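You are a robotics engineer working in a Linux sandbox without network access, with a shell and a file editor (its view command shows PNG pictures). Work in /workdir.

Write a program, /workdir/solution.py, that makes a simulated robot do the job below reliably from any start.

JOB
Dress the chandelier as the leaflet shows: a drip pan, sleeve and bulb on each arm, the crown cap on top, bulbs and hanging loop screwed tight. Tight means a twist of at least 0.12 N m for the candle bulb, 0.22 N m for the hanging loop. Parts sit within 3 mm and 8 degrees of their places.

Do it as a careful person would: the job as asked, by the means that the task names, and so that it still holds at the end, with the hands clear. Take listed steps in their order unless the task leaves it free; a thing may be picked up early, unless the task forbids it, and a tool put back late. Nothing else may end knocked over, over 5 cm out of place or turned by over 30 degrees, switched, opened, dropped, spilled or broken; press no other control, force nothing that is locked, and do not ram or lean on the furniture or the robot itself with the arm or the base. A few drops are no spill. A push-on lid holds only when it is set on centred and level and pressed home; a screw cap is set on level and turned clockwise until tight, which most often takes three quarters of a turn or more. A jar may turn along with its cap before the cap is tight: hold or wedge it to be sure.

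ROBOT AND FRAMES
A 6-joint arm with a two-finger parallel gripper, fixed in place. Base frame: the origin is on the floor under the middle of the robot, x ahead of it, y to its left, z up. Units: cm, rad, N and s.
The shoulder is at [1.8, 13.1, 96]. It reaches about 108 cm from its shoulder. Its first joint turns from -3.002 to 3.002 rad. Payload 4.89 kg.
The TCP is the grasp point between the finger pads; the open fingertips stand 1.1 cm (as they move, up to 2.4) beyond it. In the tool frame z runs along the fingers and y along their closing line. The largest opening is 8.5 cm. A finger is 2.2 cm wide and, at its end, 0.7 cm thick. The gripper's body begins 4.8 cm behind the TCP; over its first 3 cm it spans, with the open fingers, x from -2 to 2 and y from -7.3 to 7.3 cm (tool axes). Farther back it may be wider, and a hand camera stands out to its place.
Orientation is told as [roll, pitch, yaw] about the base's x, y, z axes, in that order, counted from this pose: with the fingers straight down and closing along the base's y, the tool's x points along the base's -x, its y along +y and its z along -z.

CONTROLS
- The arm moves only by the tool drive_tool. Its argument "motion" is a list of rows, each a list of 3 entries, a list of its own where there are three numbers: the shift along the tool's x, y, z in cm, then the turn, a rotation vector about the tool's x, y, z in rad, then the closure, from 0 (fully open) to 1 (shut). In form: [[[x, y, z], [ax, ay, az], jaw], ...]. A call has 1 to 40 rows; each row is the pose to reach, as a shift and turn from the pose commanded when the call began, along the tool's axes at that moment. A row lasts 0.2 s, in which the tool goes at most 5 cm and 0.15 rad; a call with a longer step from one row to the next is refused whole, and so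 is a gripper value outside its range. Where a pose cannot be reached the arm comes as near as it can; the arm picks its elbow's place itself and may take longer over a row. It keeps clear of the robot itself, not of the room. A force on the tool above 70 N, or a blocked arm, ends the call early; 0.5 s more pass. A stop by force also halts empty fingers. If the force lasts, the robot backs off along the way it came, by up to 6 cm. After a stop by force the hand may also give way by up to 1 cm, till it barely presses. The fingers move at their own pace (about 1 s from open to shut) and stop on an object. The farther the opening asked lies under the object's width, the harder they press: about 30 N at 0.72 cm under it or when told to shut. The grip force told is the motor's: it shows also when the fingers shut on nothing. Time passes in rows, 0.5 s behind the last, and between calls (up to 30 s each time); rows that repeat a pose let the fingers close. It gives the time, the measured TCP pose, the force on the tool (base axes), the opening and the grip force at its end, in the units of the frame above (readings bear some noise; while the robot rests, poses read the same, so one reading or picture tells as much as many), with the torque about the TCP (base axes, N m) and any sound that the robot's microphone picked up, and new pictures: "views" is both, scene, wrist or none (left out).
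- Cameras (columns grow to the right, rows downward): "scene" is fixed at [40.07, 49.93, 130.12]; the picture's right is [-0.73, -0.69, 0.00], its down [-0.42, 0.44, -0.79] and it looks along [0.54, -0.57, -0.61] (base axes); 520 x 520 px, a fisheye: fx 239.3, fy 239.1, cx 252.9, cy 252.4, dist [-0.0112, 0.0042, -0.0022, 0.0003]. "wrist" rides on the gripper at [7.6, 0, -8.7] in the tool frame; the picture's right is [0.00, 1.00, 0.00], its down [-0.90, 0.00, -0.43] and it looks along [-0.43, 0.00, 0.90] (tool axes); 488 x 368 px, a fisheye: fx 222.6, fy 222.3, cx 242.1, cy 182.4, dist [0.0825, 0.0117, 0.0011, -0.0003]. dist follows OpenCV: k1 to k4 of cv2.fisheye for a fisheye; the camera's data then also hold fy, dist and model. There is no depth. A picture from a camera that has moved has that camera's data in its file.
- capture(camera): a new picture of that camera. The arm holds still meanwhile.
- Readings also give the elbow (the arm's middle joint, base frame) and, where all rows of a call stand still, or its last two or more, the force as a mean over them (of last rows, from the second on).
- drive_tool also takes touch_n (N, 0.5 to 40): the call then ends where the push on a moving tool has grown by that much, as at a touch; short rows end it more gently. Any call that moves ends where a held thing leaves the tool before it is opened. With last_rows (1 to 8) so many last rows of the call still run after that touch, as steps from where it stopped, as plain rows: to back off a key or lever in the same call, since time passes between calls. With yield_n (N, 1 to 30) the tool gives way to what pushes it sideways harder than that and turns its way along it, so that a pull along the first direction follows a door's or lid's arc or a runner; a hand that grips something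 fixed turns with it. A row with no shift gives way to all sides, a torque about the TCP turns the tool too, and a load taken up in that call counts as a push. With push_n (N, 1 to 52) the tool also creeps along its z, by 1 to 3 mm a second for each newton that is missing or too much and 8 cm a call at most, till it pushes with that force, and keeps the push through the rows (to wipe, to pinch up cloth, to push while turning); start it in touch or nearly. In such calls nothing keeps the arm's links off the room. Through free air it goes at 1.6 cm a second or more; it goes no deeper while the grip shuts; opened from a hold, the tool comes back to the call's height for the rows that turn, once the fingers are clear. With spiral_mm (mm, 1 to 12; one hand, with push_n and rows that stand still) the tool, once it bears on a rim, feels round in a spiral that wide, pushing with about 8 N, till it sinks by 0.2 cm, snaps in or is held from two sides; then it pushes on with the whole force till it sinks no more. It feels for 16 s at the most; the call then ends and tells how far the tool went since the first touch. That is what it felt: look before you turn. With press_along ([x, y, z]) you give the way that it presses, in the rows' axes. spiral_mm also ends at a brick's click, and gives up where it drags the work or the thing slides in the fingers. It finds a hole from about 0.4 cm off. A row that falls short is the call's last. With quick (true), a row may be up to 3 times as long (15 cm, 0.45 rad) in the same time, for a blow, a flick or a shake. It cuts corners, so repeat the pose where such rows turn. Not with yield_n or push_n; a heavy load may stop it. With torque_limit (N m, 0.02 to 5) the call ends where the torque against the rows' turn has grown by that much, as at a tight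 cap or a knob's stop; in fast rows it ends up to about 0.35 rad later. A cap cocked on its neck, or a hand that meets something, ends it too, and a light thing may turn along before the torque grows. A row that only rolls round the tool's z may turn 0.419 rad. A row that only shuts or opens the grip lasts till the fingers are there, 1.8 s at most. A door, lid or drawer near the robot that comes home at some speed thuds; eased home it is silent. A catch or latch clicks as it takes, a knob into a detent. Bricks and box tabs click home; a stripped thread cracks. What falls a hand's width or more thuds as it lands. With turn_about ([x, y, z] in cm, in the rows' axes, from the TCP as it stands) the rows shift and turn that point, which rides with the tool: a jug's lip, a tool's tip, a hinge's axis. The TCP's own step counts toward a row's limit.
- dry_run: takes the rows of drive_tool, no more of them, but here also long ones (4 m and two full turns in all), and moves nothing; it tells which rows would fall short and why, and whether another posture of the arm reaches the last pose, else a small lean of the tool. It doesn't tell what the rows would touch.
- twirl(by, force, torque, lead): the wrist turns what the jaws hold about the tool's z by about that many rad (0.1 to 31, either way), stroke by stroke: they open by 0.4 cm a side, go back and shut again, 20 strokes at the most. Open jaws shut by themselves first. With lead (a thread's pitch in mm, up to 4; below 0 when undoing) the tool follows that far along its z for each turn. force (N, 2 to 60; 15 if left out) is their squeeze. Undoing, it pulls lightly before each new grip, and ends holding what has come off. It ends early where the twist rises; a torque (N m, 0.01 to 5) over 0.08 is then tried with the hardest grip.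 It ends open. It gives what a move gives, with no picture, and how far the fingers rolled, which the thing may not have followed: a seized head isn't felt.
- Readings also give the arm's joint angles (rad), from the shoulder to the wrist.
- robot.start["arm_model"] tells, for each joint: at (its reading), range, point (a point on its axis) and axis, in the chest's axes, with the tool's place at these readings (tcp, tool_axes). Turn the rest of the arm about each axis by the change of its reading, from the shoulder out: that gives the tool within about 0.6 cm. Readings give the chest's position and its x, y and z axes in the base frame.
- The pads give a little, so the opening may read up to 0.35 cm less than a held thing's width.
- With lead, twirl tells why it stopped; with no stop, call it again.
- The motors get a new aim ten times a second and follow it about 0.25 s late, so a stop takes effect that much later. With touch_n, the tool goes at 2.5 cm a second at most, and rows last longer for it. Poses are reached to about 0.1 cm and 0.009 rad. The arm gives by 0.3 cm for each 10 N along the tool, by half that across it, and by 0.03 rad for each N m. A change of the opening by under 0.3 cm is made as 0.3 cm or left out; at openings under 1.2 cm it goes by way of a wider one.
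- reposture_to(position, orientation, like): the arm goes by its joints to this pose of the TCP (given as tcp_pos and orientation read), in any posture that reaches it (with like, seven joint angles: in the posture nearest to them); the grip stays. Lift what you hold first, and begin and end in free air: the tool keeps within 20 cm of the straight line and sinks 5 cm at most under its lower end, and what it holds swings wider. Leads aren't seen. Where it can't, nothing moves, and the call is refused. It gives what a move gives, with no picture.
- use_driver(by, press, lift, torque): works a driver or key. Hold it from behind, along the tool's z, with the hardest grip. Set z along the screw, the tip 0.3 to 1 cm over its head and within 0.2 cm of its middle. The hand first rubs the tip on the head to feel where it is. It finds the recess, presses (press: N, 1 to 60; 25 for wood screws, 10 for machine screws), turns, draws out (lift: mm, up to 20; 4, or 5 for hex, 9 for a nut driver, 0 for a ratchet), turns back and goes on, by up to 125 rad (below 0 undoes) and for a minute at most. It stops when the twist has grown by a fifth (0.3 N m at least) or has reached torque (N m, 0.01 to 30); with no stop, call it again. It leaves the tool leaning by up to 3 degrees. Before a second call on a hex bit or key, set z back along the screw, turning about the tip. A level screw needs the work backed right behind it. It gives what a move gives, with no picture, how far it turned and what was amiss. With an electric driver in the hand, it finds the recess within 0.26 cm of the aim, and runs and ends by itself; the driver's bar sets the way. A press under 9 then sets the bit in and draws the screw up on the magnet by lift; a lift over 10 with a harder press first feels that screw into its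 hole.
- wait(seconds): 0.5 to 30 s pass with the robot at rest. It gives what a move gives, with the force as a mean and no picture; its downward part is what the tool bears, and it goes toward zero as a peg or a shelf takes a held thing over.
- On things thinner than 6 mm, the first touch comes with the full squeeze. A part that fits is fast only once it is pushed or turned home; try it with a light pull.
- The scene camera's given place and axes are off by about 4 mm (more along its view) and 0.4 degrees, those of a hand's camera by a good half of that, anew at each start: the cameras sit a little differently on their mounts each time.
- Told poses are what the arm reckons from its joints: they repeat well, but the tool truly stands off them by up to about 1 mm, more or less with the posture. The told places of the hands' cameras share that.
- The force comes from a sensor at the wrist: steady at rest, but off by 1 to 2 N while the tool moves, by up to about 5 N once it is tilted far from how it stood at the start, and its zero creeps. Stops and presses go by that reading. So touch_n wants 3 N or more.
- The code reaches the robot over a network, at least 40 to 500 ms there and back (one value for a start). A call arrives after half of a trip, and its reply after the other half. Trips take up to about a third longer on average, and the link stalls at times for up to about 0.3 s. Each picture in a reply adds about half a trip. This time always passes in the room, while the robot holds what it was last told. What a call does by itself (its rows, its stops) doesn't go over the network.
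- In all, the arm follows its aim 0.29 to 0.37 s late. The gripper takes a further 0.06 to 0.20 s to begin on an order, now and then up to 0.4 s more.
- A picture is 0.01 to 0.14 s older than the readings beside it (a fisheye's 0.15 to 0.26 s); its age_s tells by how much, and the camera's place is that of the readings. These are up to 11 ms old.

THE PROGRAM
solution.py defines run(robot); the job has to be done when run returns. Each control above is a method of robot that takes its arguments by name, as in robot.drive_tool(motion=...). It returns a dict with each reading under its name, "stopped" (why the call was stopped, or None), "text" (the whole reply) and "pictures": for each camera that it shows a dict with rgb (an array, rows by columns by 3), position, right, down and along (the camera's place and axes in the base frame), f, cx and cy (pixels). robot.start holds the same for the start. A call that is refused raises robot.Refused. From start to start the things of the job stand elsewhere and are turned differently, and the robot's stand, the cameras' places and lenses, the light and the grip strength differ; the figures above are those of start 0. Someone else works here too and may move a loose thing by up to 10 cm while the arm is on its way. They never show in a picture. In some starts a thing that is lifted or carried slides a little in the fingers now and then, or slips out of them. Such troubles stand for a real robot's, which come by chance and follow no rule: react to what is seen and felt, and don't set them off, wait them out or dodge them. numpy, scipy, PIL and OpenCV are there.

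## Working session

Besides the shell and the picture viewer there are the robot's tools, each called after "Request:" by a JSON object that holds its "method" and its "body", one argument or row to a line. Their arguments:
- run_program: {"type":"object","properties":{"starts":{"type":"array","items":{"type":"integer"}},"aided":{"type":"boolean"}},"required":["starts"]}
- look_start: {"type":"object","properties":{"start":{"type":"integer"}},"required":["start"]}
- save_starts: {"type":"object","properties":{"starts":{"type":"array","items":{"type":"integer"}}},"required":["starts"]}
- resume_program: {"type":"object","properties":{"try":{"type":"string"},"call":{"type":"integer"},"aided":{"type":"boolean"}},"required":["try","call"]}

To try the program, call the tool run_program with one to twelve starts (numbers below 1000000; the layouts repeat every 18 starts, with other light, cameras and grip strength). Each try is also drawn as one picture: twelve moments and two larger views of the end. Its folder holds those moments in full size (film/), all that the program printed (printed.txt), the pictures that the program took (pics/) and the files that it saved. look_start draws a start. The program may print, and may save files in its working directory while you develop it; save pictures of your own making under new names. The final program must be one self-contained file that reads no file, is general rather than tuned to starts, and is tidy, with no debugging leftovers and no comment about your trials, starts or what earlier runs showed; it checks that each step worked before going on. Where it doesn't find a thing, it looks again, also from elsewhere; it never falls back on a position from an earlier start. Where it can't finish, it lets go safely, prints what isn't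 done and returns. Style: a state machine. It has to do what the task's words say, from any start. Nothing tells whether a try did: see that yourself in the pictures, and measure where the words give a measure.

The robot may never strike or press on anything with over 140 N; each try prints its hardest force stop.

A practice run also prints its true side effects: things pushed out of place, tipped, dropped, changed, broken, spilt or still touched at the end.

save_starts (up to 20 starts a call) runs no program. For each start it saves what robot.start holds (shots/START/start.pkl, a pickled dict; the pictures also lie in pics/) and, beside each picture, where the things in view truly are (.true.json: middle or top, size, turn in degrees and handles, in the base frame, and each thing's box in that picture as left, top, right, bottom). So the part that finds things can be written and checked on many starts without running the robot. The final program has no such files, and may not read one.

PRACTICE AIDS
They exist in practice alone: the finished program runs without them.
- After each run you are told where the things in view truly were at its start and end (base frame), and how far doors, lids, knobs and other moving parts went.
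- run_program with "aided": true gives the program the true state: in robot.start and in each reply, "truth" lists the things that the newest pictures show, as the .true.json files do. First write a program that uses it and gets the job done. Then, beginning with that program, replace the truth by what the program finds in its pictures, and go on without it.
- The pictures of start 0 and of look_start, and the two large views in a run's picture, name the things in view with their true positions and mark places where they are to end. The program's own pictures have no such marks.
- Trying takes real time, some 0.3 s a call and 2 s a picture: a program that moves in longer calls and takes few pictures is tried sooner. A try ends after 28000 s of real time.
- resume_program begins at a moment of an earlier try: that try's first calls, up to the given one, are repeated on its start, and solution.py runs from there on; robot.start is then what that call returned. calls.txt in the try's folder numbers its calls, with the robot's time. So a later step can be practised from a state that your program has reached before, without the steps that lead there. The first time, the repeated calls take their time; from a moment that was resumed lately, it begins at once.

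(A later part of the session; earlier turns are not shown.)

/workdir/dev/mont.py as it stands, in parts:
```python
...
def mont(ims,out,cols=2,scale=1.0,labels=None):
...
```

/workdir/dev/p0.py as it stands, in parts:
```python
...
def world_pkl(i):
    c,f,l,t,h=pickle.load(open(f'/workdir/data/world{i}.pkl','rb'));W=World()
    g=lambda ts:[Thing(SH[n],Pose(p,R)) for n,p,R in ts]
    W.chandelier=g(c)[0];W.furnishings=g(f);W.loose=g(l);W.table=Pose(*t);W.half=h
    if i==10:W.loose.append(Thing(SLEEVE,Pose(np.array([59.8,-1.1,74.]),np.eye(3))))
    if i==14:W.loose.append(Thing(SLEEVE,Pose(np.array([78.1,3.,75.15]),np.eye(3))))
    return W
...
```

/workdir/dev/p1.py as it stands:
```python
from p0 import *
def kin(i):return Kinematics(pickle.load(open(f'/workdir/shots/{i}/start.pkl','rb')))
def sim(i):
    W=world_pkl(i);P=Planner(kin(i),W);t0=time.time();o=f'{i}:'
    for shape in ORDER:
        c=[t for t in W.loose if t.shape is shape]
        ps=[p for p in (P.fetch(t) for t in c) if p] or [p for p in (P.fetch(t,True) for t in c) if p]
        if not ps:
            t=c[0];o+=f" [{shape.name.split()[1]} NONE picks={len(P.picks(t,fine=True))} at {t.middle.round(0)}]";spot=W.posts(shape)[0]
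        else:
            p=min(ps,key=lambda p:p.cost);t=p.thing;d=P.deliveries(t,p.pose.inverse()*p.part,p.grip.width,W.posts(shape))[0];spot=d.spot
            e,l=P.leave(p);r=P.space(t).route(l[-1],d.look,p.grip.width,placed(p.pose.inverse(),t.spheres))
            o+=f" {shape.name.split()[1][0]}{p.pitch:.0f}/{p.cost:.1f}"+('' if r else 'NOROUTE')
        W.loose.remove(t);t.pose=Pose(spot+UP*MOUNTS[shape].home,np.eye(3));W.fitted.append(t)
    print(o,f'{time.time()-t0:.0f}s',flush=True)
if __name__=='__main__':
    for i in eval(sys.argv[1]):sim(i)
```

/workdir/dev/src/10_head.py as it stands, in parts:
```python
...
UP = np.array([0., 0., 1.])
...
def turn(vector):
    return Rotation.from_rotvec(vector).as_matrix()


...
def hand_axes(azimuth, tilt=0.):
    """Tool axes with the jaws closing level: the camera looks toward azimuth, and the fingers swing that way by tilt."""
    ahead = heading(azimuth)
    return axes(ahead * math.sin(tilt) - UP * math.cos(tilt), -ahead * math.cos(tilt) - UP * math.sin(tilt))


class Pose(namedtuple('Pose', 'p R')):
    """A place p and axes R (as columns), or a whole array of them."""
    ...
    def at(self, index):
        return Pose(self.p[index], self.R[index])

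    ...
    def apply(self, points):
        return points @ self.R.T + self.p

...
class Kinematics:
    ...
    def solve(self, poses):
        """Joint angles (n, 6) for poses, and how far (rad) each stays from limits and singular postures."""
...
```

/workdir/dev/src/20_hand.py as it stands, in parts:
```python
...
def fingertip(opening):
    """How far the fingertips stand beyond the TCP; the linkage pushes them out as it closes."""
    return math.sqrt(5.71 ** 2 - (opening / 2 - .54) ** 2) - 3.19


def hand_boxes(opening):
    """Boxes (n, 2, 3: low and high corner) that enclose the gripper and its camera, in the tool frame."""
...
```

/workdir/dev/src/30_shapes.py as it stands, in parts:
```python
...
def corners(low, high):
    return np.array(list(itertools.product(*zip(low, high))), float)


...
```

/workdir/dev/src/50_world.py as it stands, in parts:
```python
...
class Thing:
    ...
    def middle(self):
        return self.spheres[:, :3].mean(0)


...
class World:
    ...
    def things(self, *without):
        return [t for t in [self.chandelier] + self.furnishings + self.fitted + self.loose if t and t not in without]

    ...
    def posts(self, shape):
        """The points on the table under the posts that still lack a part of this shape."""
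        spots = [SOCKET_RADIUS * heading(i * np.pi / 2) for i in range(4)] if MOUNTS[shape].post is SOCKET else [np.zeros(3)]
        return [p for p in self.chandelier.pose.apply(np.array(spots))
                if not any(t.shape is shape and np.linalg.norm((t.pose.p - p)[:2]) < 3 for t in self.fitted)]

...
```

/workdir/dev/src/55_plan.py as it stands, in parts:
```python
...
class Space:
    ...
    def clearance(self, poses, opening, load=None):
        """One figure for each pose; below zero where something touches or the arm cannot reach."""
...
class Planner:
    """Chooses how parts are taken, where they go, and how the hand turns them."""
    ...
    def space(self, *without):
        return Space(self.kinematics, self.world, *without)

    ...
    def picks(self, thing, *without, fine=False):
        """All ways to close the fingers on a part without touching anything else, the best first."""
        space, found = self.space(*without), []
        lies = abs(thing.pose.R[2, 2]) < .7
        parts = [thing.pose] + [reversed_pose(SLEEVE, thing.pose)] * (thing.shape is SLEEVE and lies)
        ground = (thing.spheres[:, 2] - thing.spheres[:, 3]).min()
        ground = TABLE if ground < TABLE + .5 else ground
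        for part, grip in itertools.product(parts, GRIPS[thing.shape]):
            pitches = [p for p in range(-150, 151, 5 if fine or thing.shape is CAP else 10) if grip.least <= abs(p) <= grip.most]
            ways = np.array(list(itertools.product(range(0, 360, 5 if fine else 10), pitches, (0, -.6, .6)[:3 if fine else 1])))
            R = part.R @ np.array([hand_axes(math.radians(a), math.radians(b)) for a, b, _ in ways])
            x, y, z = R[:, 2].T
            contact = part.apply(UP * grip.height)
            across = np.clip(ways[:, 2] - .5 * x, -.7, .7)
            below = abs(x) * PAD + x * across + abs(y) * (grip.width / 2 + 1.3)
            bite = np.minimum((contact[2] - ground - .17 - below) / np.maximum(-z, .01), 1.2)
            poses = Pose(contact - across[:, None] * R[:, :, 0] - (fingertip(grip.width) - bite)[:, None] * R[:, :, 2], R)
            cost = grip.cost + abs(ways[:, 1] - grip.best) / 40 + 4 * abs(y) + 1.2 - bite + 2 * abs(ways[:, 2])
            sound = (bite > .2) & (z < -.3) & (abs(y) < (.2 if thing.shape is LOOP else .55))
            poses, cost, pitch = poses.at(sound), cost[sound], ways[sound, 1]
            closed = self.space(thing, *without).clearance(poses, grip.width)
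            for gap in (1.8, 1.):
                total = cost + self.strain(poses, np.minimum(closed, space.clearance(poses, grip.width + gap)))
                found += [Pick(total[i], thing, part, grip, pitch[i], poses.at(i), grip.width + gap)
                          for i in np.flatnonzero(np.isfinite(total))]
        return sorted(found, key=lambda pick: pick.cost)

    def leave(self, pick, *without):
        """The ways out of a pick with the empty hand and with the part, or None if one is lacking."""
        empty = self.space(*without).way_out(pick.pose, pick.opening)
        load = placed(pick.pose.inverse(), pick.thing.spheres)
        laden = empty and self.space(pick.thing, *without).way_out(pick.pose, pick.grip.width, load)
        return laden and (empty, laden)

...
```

```bash
cd /workdir/dev; sed -i 's/lies = abs(thing.pose.R\[2, 2\]) < .7/lies = bool(abs(thing.pose.R[2, 2]) < .7)/' src/55_plan.py
cat > par.sh <<'E'
#!/bin/bash
export OMP_NUM_THREADS=1 OPENBLAS_NUM_THREADS=1
timeout 560 python3 $1 "${2:-range(0,18,2)}" > o1.txt 2>&1 & timeout 560 python3 $1 "${3:-range(1,18,2)}" > o2.txt 2>&1; wait; cat o1.txt o2.txt
E
chmod +x par.sh; ./par.sh p1.py
```

```text
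0: p-40/1.7 p40/1.7 p40/1.7 p40/1.7 s10/2.1 s10/2.1 s10/2.1 s10/2.1 b90/2.7 b55/4.7 b110/4.3 [bulb NONE picks=0 at [ 52. -18.  76.]] c0/1.5 l80/3.5 54s
2: p-40/1.7 p40/1.7 p10/1.9 p30/4.2 s10/2.1 s10/2.1 s10/2.1 s40/3.5 b40/0.5 b80/2.4 b110/4.4 b-120/8.7 c0/1.4 l80/3.5 56s
4: p40/1.7 p-40/1.7 p40/1.7 p40/1.7 s10/2.1 s10/2.1 s10/2.1 s20/2.4 b40/0.5 b50/0.5 b90/3.1 b100/3.8 c0/1.4 [loop NONE picks=0 at [ 55. -42.  75.]] 56s
6: p40/1.7 p40/1.7 p40/1.7 p40/1.7 s10/2.1 s10/2.1 s20/2.2 s20/2.2 b50/1.1 b40/1.4 b80/3.7 [bulb NONE picks=16 at [ 52. -83.  76.]] c25/4.6 [loop NONE picks=0 at [ 69. -63.  75.]] 43s
8: p40/1.7 p40/1.7 p-40/2.0 [pan NONE picks=20 at [ 72. -24.  75.]] s10/2.1 s10/2.1 s10/2.1 s20/3.1 b40/0.5 b50/0.5 b60/0.8 [bulb NONE picks=0 at [ 58. -38.  76.]] c0/1.4 [loop NONE picks=0 at [ 67. -32.  75.]] 60s
10: p-40/1.7 p-40/1.7 p-40/1.7 p-40/1.7 s10/2.1 s10/2.1 s40/3.4 s50/3.5 b40/0.5 b60/0.8 b90/2.5 b80/3.0 c0/1.4 l75/4.7 47s
12: p-40/1.7 p40/1.7 p-10/1.9 [pan NONE picks=0 at [ 93. -58.  75.]] s10/2.1 s10/2.1 s10/2.2 s20/2.2 b50/0.5 b-120/5.4 b110/7.8 b65/1.8NOROUTE c-10/1.7 l80/3.5 38s
14: p40/1.7 p-40/1.7 p40/1.7 p-40/1.7 s10/2.1 s30/2.5 s40/3.1 [sleeve NONE picks=0 at [ 92. -19.  78.]] b50/1.7 b80/3.3 [bulb NONE picks=0 at [ 76. -26.  76.]] [bulb NONE picks=0 at [ 78. -16.  76.]] c-10/1.7 [loop NONE picks=442 at [ 86. -55.  75.]] 64s
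16: p-40/1.7 p-40/1.7 p-40/1.7 p40/1.7 s10/2.1 s10/2.1 s20/2.2 s20/2.2 b40/0.5 b60/1.1 b40/2.8 b110/3.4NOROUTE c0/1.4 l90/3.7 52s
1: p-40/1.7 p40/1.7 p-40/1.7 p10/1.9 s10/2.1 s10/2.1 s10/2.1 s20/2.2 b50/0.5 b70/1.5 b90/2.5 b85/6.5 c0/1.4 [loop NONE picks=460 at [ 49. -40.  75.]] 54s
3: p-40/1.7 p-40/1.7 p40/1.7 p-40/1.7 s10/2.1 s10/2.1 s10/2.1 s40/3.5 b60/2.0 b70/2.2 b70/2.3 [bulb NONE picks=775 at [55. 10. 76.]] c20/4.0 l90/3.8 47s
5: p-40/1.7 p-40/1.7 p-40/1.7 p40/1.7 s10/2.1 s20/2.2 s40/2.9 s40/3.4 b50/0.5 b50/2.4 b80/3.9 b100/4.9 c-10/1.7 l80/3.5 53s
7: p40/1.7 p-40/1.7 p-40/1.7 p40/1.7 s10/2.1 s10/2.1 s10/2.1 s30/2.5 b50/0.5 b40/0.5 b-75/5.9NOROUTE [bulb NONE picks=64 at [ 75. -48.  76.]] [cap NONE picks=0 at [ 72. -60.  75.]] l-80/7.2 66s
9: p40/1.7 p40/1.7 p40/1.7 p-40/1.7 s10/2.1 s10/2.1 s10/2.1 s10/2.1 b50/0.5 b70/1.5 b110/3.2 [bulb NONE picks=170 at [63. 58. 76.]] c0/1.4 l80/4.8 50s
11: p40/1.7 p-40/1.7 p-40/1.7 p40/1.7 s10/2.1 s10/2.1 s20/3.5 [sleeve NONE picks=4945 at [60. -2. 78.]] b50/0.5 b40/0.5 b80/1.7 [bulb NONE picks=94 at [64. -6. 76.]] c0/1.5 l90/4.2 115s
13: p40/1.7 p40/1.7 p-40/1.7 p40/1.7 s10/2.1 s10/2.1 s30/2.5 s30/2.7 b40/0.5 b60/0.8 b80/1.9 b110/9.7 c15/1.8 [loop NONE picks=0 at [91. -5. 75.]] 50s
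15: p-40/1.7 p40/1.7 p-40/1.7 p-40/1.7 s10/2.1 s10/2.1 s10/2.1 s10/2.1 b80/3.8 b-120/5.5 b110/7.7 [bulb NONE picks=4 at [ 44. -78.  76.]] c-20/1.9 [loop NONE picks=0 at [ 48. -56.  75.]] 45s
17: p-40/1.7 p-40/1.7 p40/1.7 p-40/1.7 s10/2.1 s10/2.1 s10/2.1 s50/5.0 b40/0.5 b40/0.5 b70/1.2 [bulb NONE picks=0 at [ 47. -62.  76.]] c0/1.4 l80/3.5 56s
```

```bash
cd /workdir/dev; cat > p2.py <<'E'
from p1 import *
def hand_img(W,pose,opening,target,k=14,load=None):
    "top and two side views around target"
    ims=[];T=W.table.R
    for a,b in ((T[:,0],T[:,1]),(T[:,0],UP),(T[:,1],UP)):
        im=np.full((440,440,3),255,np.uint8);c=target+UP*9*(b@UP)
        f=lambda p:(int((220+(p-c)@a*k)*16),int((220-(p-c)@b*k)*16))
        col={PAN:(40,90,140),SLEEVE:(0,160,0),BULB:(200,200,0),CAP:(0,0,255),LOOP:(255,0,255),CHANDELIER:(0,0,0),BLOCK:(100,170,210),BOARD:(130,200,240),LEAFLET:(180,180,180)}
        for t in W.things():
            for s in t.spheres:
                if np.linalg.norm((s[:3]-target)[:2])<20:cv2.circle(im,f(s[:3]),int(s[3]*k*16),col[t.shape],1,cv2.LINE_AA,4)
        if pose is not None:
            for bx in hand_boxes(opening):
                cv2.polylines(im,[cv2.convexHull(np.array([f(p) for p in pose.apply(corners(*bx))]))],True,(255,0,0),1,cv2.LINE_AA,4)
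        ims.append(im)
    return ims
def near(W,xy):return min(W.loose,key=lambda t:np.linalg.norm(t.middle[:2]-xy))
def stage(W,shape,keep):
    for s in ORDER:
        if s is shape:break
        t=next(t for t in W.loose if t.shape is s and t is not keep);W.loose.remove(t);t.pose=Pose(W.posts(s)[0]+UP*MOUNTS[s].home,np.eye(3));W.fitted.append(t)
if __name__=='__main__':
  ims=[];L=[]
  for i,xy in eval(sys.argv[1]):
    W=world_pkl(i);t=near(W,xy);P=Planner(kin(i),W);ps=P.picks(t,fine=True);print(i,t.shape.name,t.middle,len(ps),[(round(p.cost,1),p.pitch,bool(P.leave(p))) for p in ps[:3]])
    ims.append(hand_img(W,ps[0].pose if ps else None,ps[0].opening if ps else 0,t.middle)[0]);L.append(f'{i} {t.shape.name}')
  mont(ims,'m.png',4,1,L)
E
python3 p2.py '[(0,(52,-18)),(4,(55,-42)),(6,(52,-83)),(6,(69,-63)),(8,(72,-24)),(8,(58,-38)),(8,(67,-32)),(12,(93,-58)),(14,(92,-19)),(14,(76,-26)),(14,(78,-16)),(11,(60,-2)),(11,(64,-6)),(15,(48,-56)),(15,(44,-78)),(17,(47,-62))]'
```

```text
0 candle bulb [ 51.639 -18.197  75.729] 0 []
4 hanging loop [ 54.505 -42.435  74.993] 107 [(np.float64(2.5), np.float64(80.0), True), (np.float64(2.5), np.float64(85.0), True), (np.float64(2.5), np.float64(90.0), True)]
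6 candle bulb [ 51.556 -83.18   75.816] 16 [(np.float64(6.4), np.float64(100.0), True), (np.float64(6.4), np.float64(100.0), True), (np.float64(7.3), np.float64(100.0), True)]
6 hanging loop [ 69.494 -62.554  74.993] 0 []
8 drip pan [ 72.287 -23.76   74.961] 30 [(np.float64(3.4), np.float64(-45.0), False), (np.float64(3.5), np.float64(-45.0), False), (np.float64(3.5), np.float64(-45.0), False)]
8 candle bulb [ 57.673 -38.005  75.76 ] 0 []
8 hanging loop [ 67.228 -31.83   74.993] 0 []
12 drip pan [ 92.829 -58.261  74.96 ] 0 []
14 candle sleeve [ 92.22  -18.885  78.364] 0 []
14 candle bulb [ 76.361 -25.928  75.742] 0 []
14 candle bulb [ 77.607 -15.525  75.781] 0 []
11 candle sleeve [60.195 -2.227 77.55 ] 6715 [(np.float64(0.0), np.float64(15.0), False), (np.float64(0.0), np.float64(15.0), False), (np.float64(0.0), np.float64(15.0), False)]
11 candle bulb [64.349 -6.029 75.72 ] 82 [(np.float64(3.1), np.float64(75.0), False), (np.float64(3.2), np.float64(75.0), False), (np.float64(3.4), np.float64(80.0), False)]
15 hanging loop [ 48.122 -56.339  74.992] 0 []
15 candle bulb [ 43.597 -77.868  75.725] 4 [(np.float64(10.5), np.float64(-140.0), True), (np.float64(10.5), np.float64(-140.0), True), (np.float64(10.6), np.float64(-145.0), True)]
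17 candle bulb [ 47.294 -61.699  75.742] 0 []
```

View /workdir/dev/m.png

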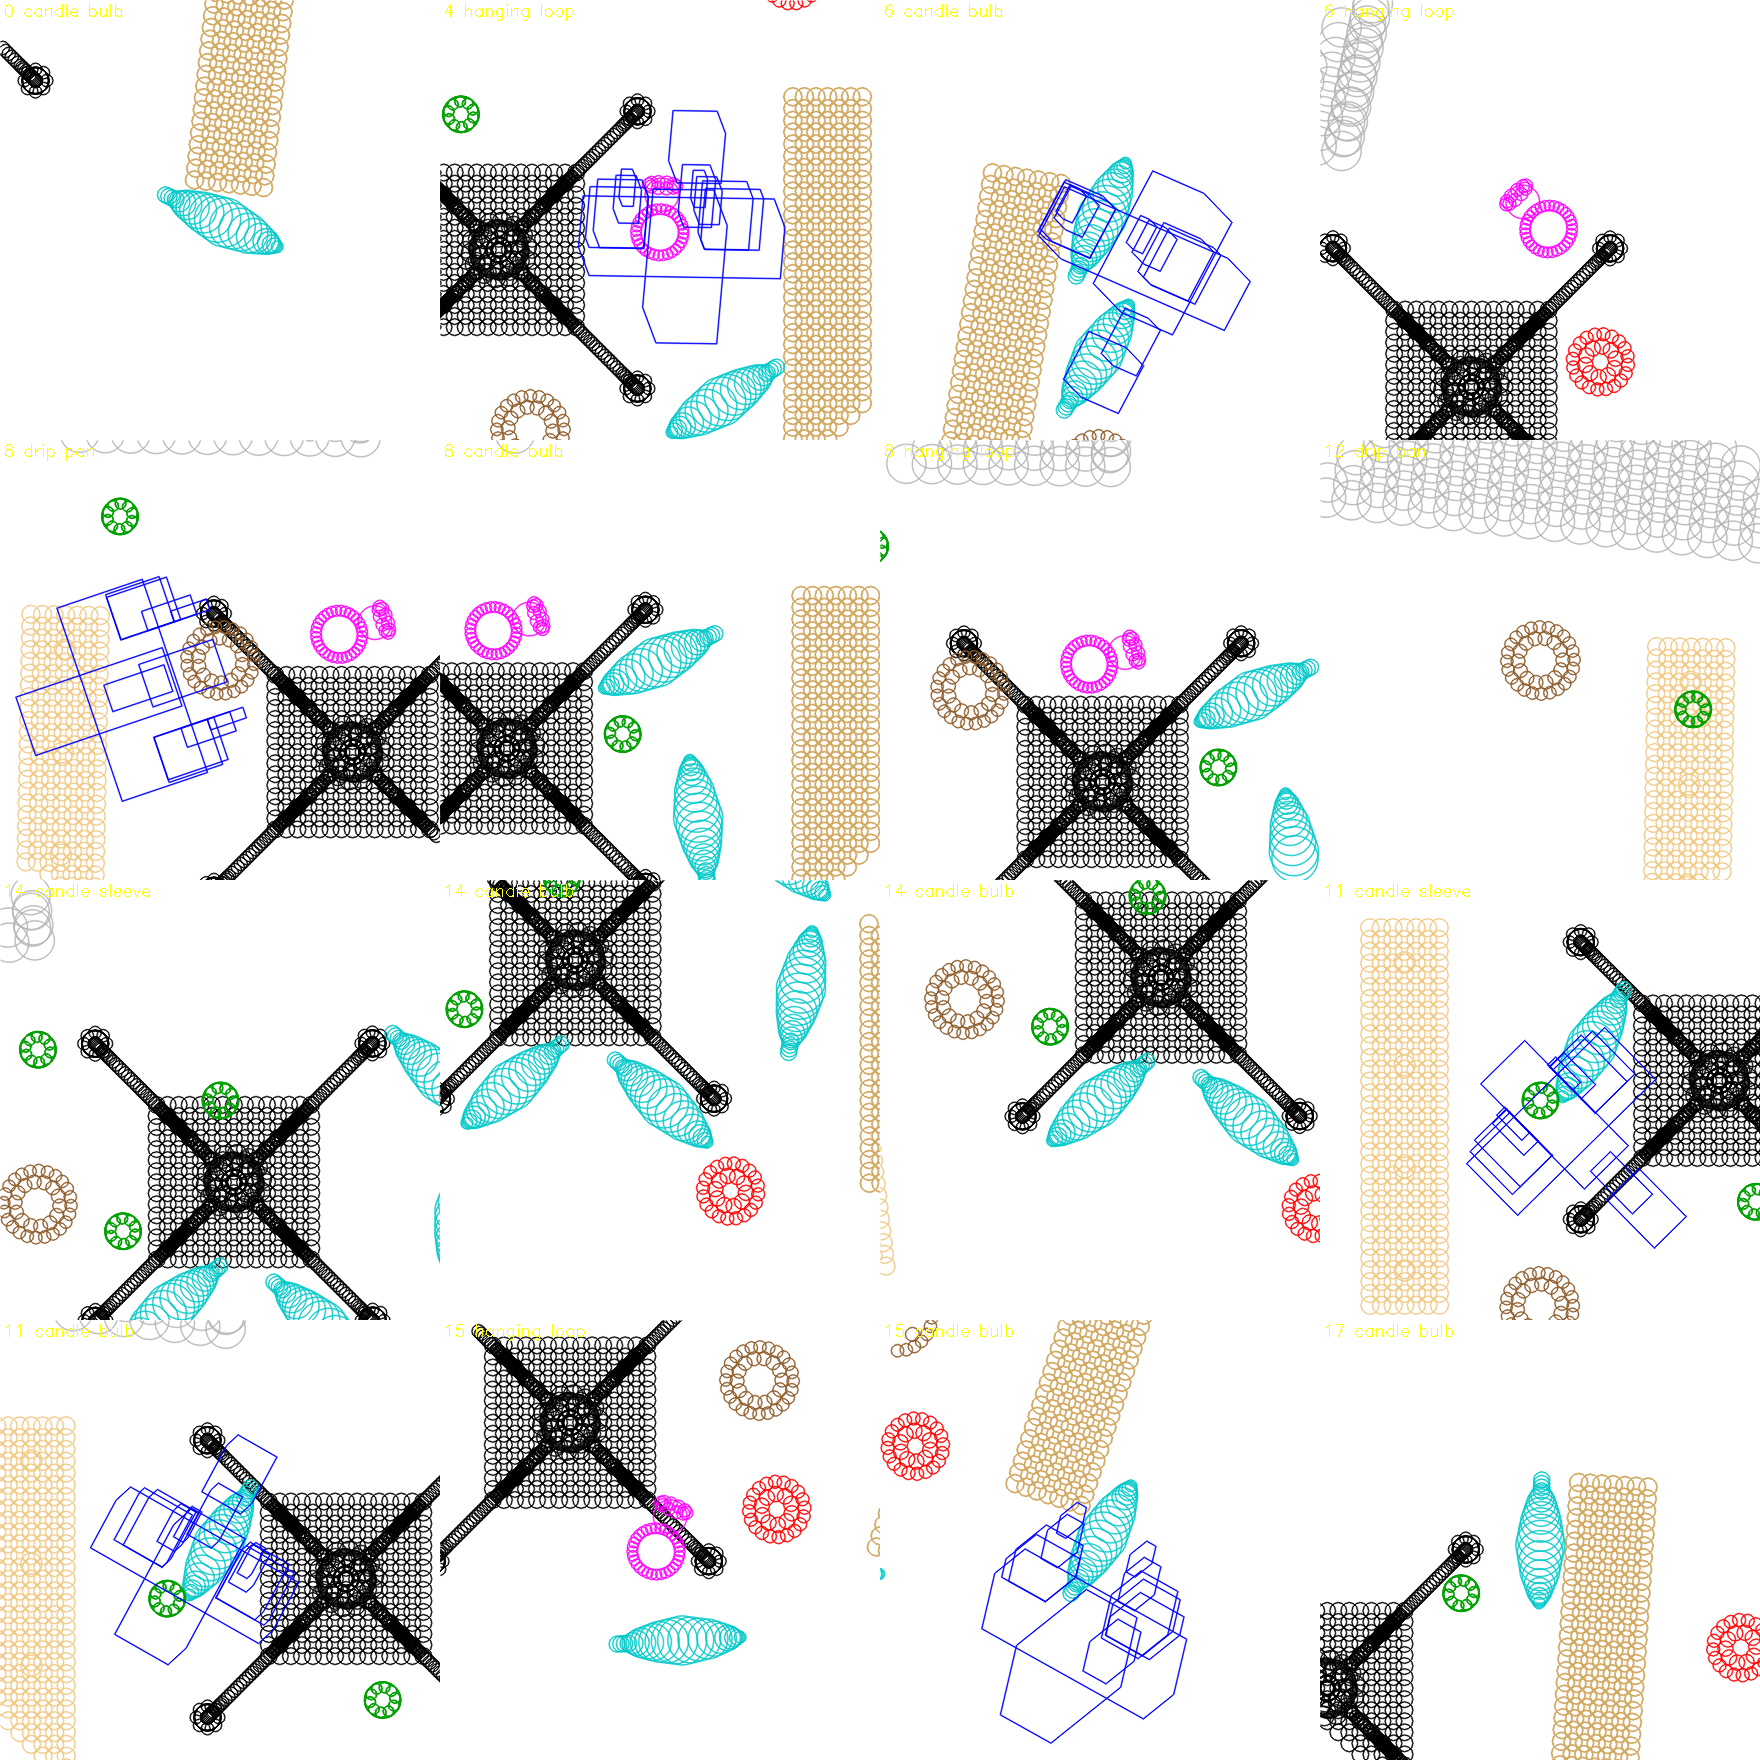

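```bash
cd /workdir/dev; cat > p3.py <<'E'
from p2 import *
from scipy.optimize import differential_evolution
def explore(i,xy,h,width,gap,shape=None,roll=0,q3=None):
    W=world_pkl(i);t=near(W,xy)
    if shape:stage(W,shape,t)
    P=Planner(kin(i),W);S=P.space(t)
    def poses(X):
        a,b,c,ac,bite,hh=X
        R=t.pose.R@np.array([hand_axes(u,v)@turn([w,0,0]) for u,v,w in zip(a,b,c)])
        con=t.pose.p+hh[:,None]*t.pose.R[:,2]
        return Pose(con-ac[:,None]*R[:,:,0]-(fingertip(width)-bite)[:,None]*R[:,:,2],R)
    r=differential_evolution(lambda X:-S.clearance(poses(X),width+gap),[(-np.pi,np.pi),(-1.4,1.4),(-roll-1e-6,roll+1e-6),(-.8,.8),(.4,1.5),h],vectorized=True,updating='deferred',popsize=150,maxiter=60,polish=False,seed=1)
    p=poses(r.x[:,None]).at(0);print(i,-r.fun,np.degrees(r.x[:3]),r.x[3:],P.kinematics.solve(p));return hand_img(W,p,width+gap,t.middle)
ims=explore(14,(92,-19),(5,6.8),2.5,.8)+explore(14,(92,-19),(5,6.8),2.5,1.2,roll=.4)+explore(12,(93,-58),(1.3,1.31),5.55,1.8)
mont(ims,'m.png',3,1)
E
python3 p3.py
```

```text
14 -0.020987459212667592 [-157.223    5.228   -0.   ] [-0.798  1.228  5.045] (array([[-0.356,  1.326,  0.252,  1.49 ,  1.601,  2.778]]), array([0.002]))
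14 -0.2834621300882148 [92.132  1.741 -5.592] [0.143 1.078 6.026] (array([[-0.375,  1.272,  0.33 ,  1.5  ,  1.541, -1.598]]), array([0.08]))
12 -0.9026886891839312 [-4.774 39.89  -0.   ] [-0.794  0.402  1.305] (array([[-0.837,  1.509,  0.297,  2.343,  1.105, -0.645]]), array([0.047]))
```

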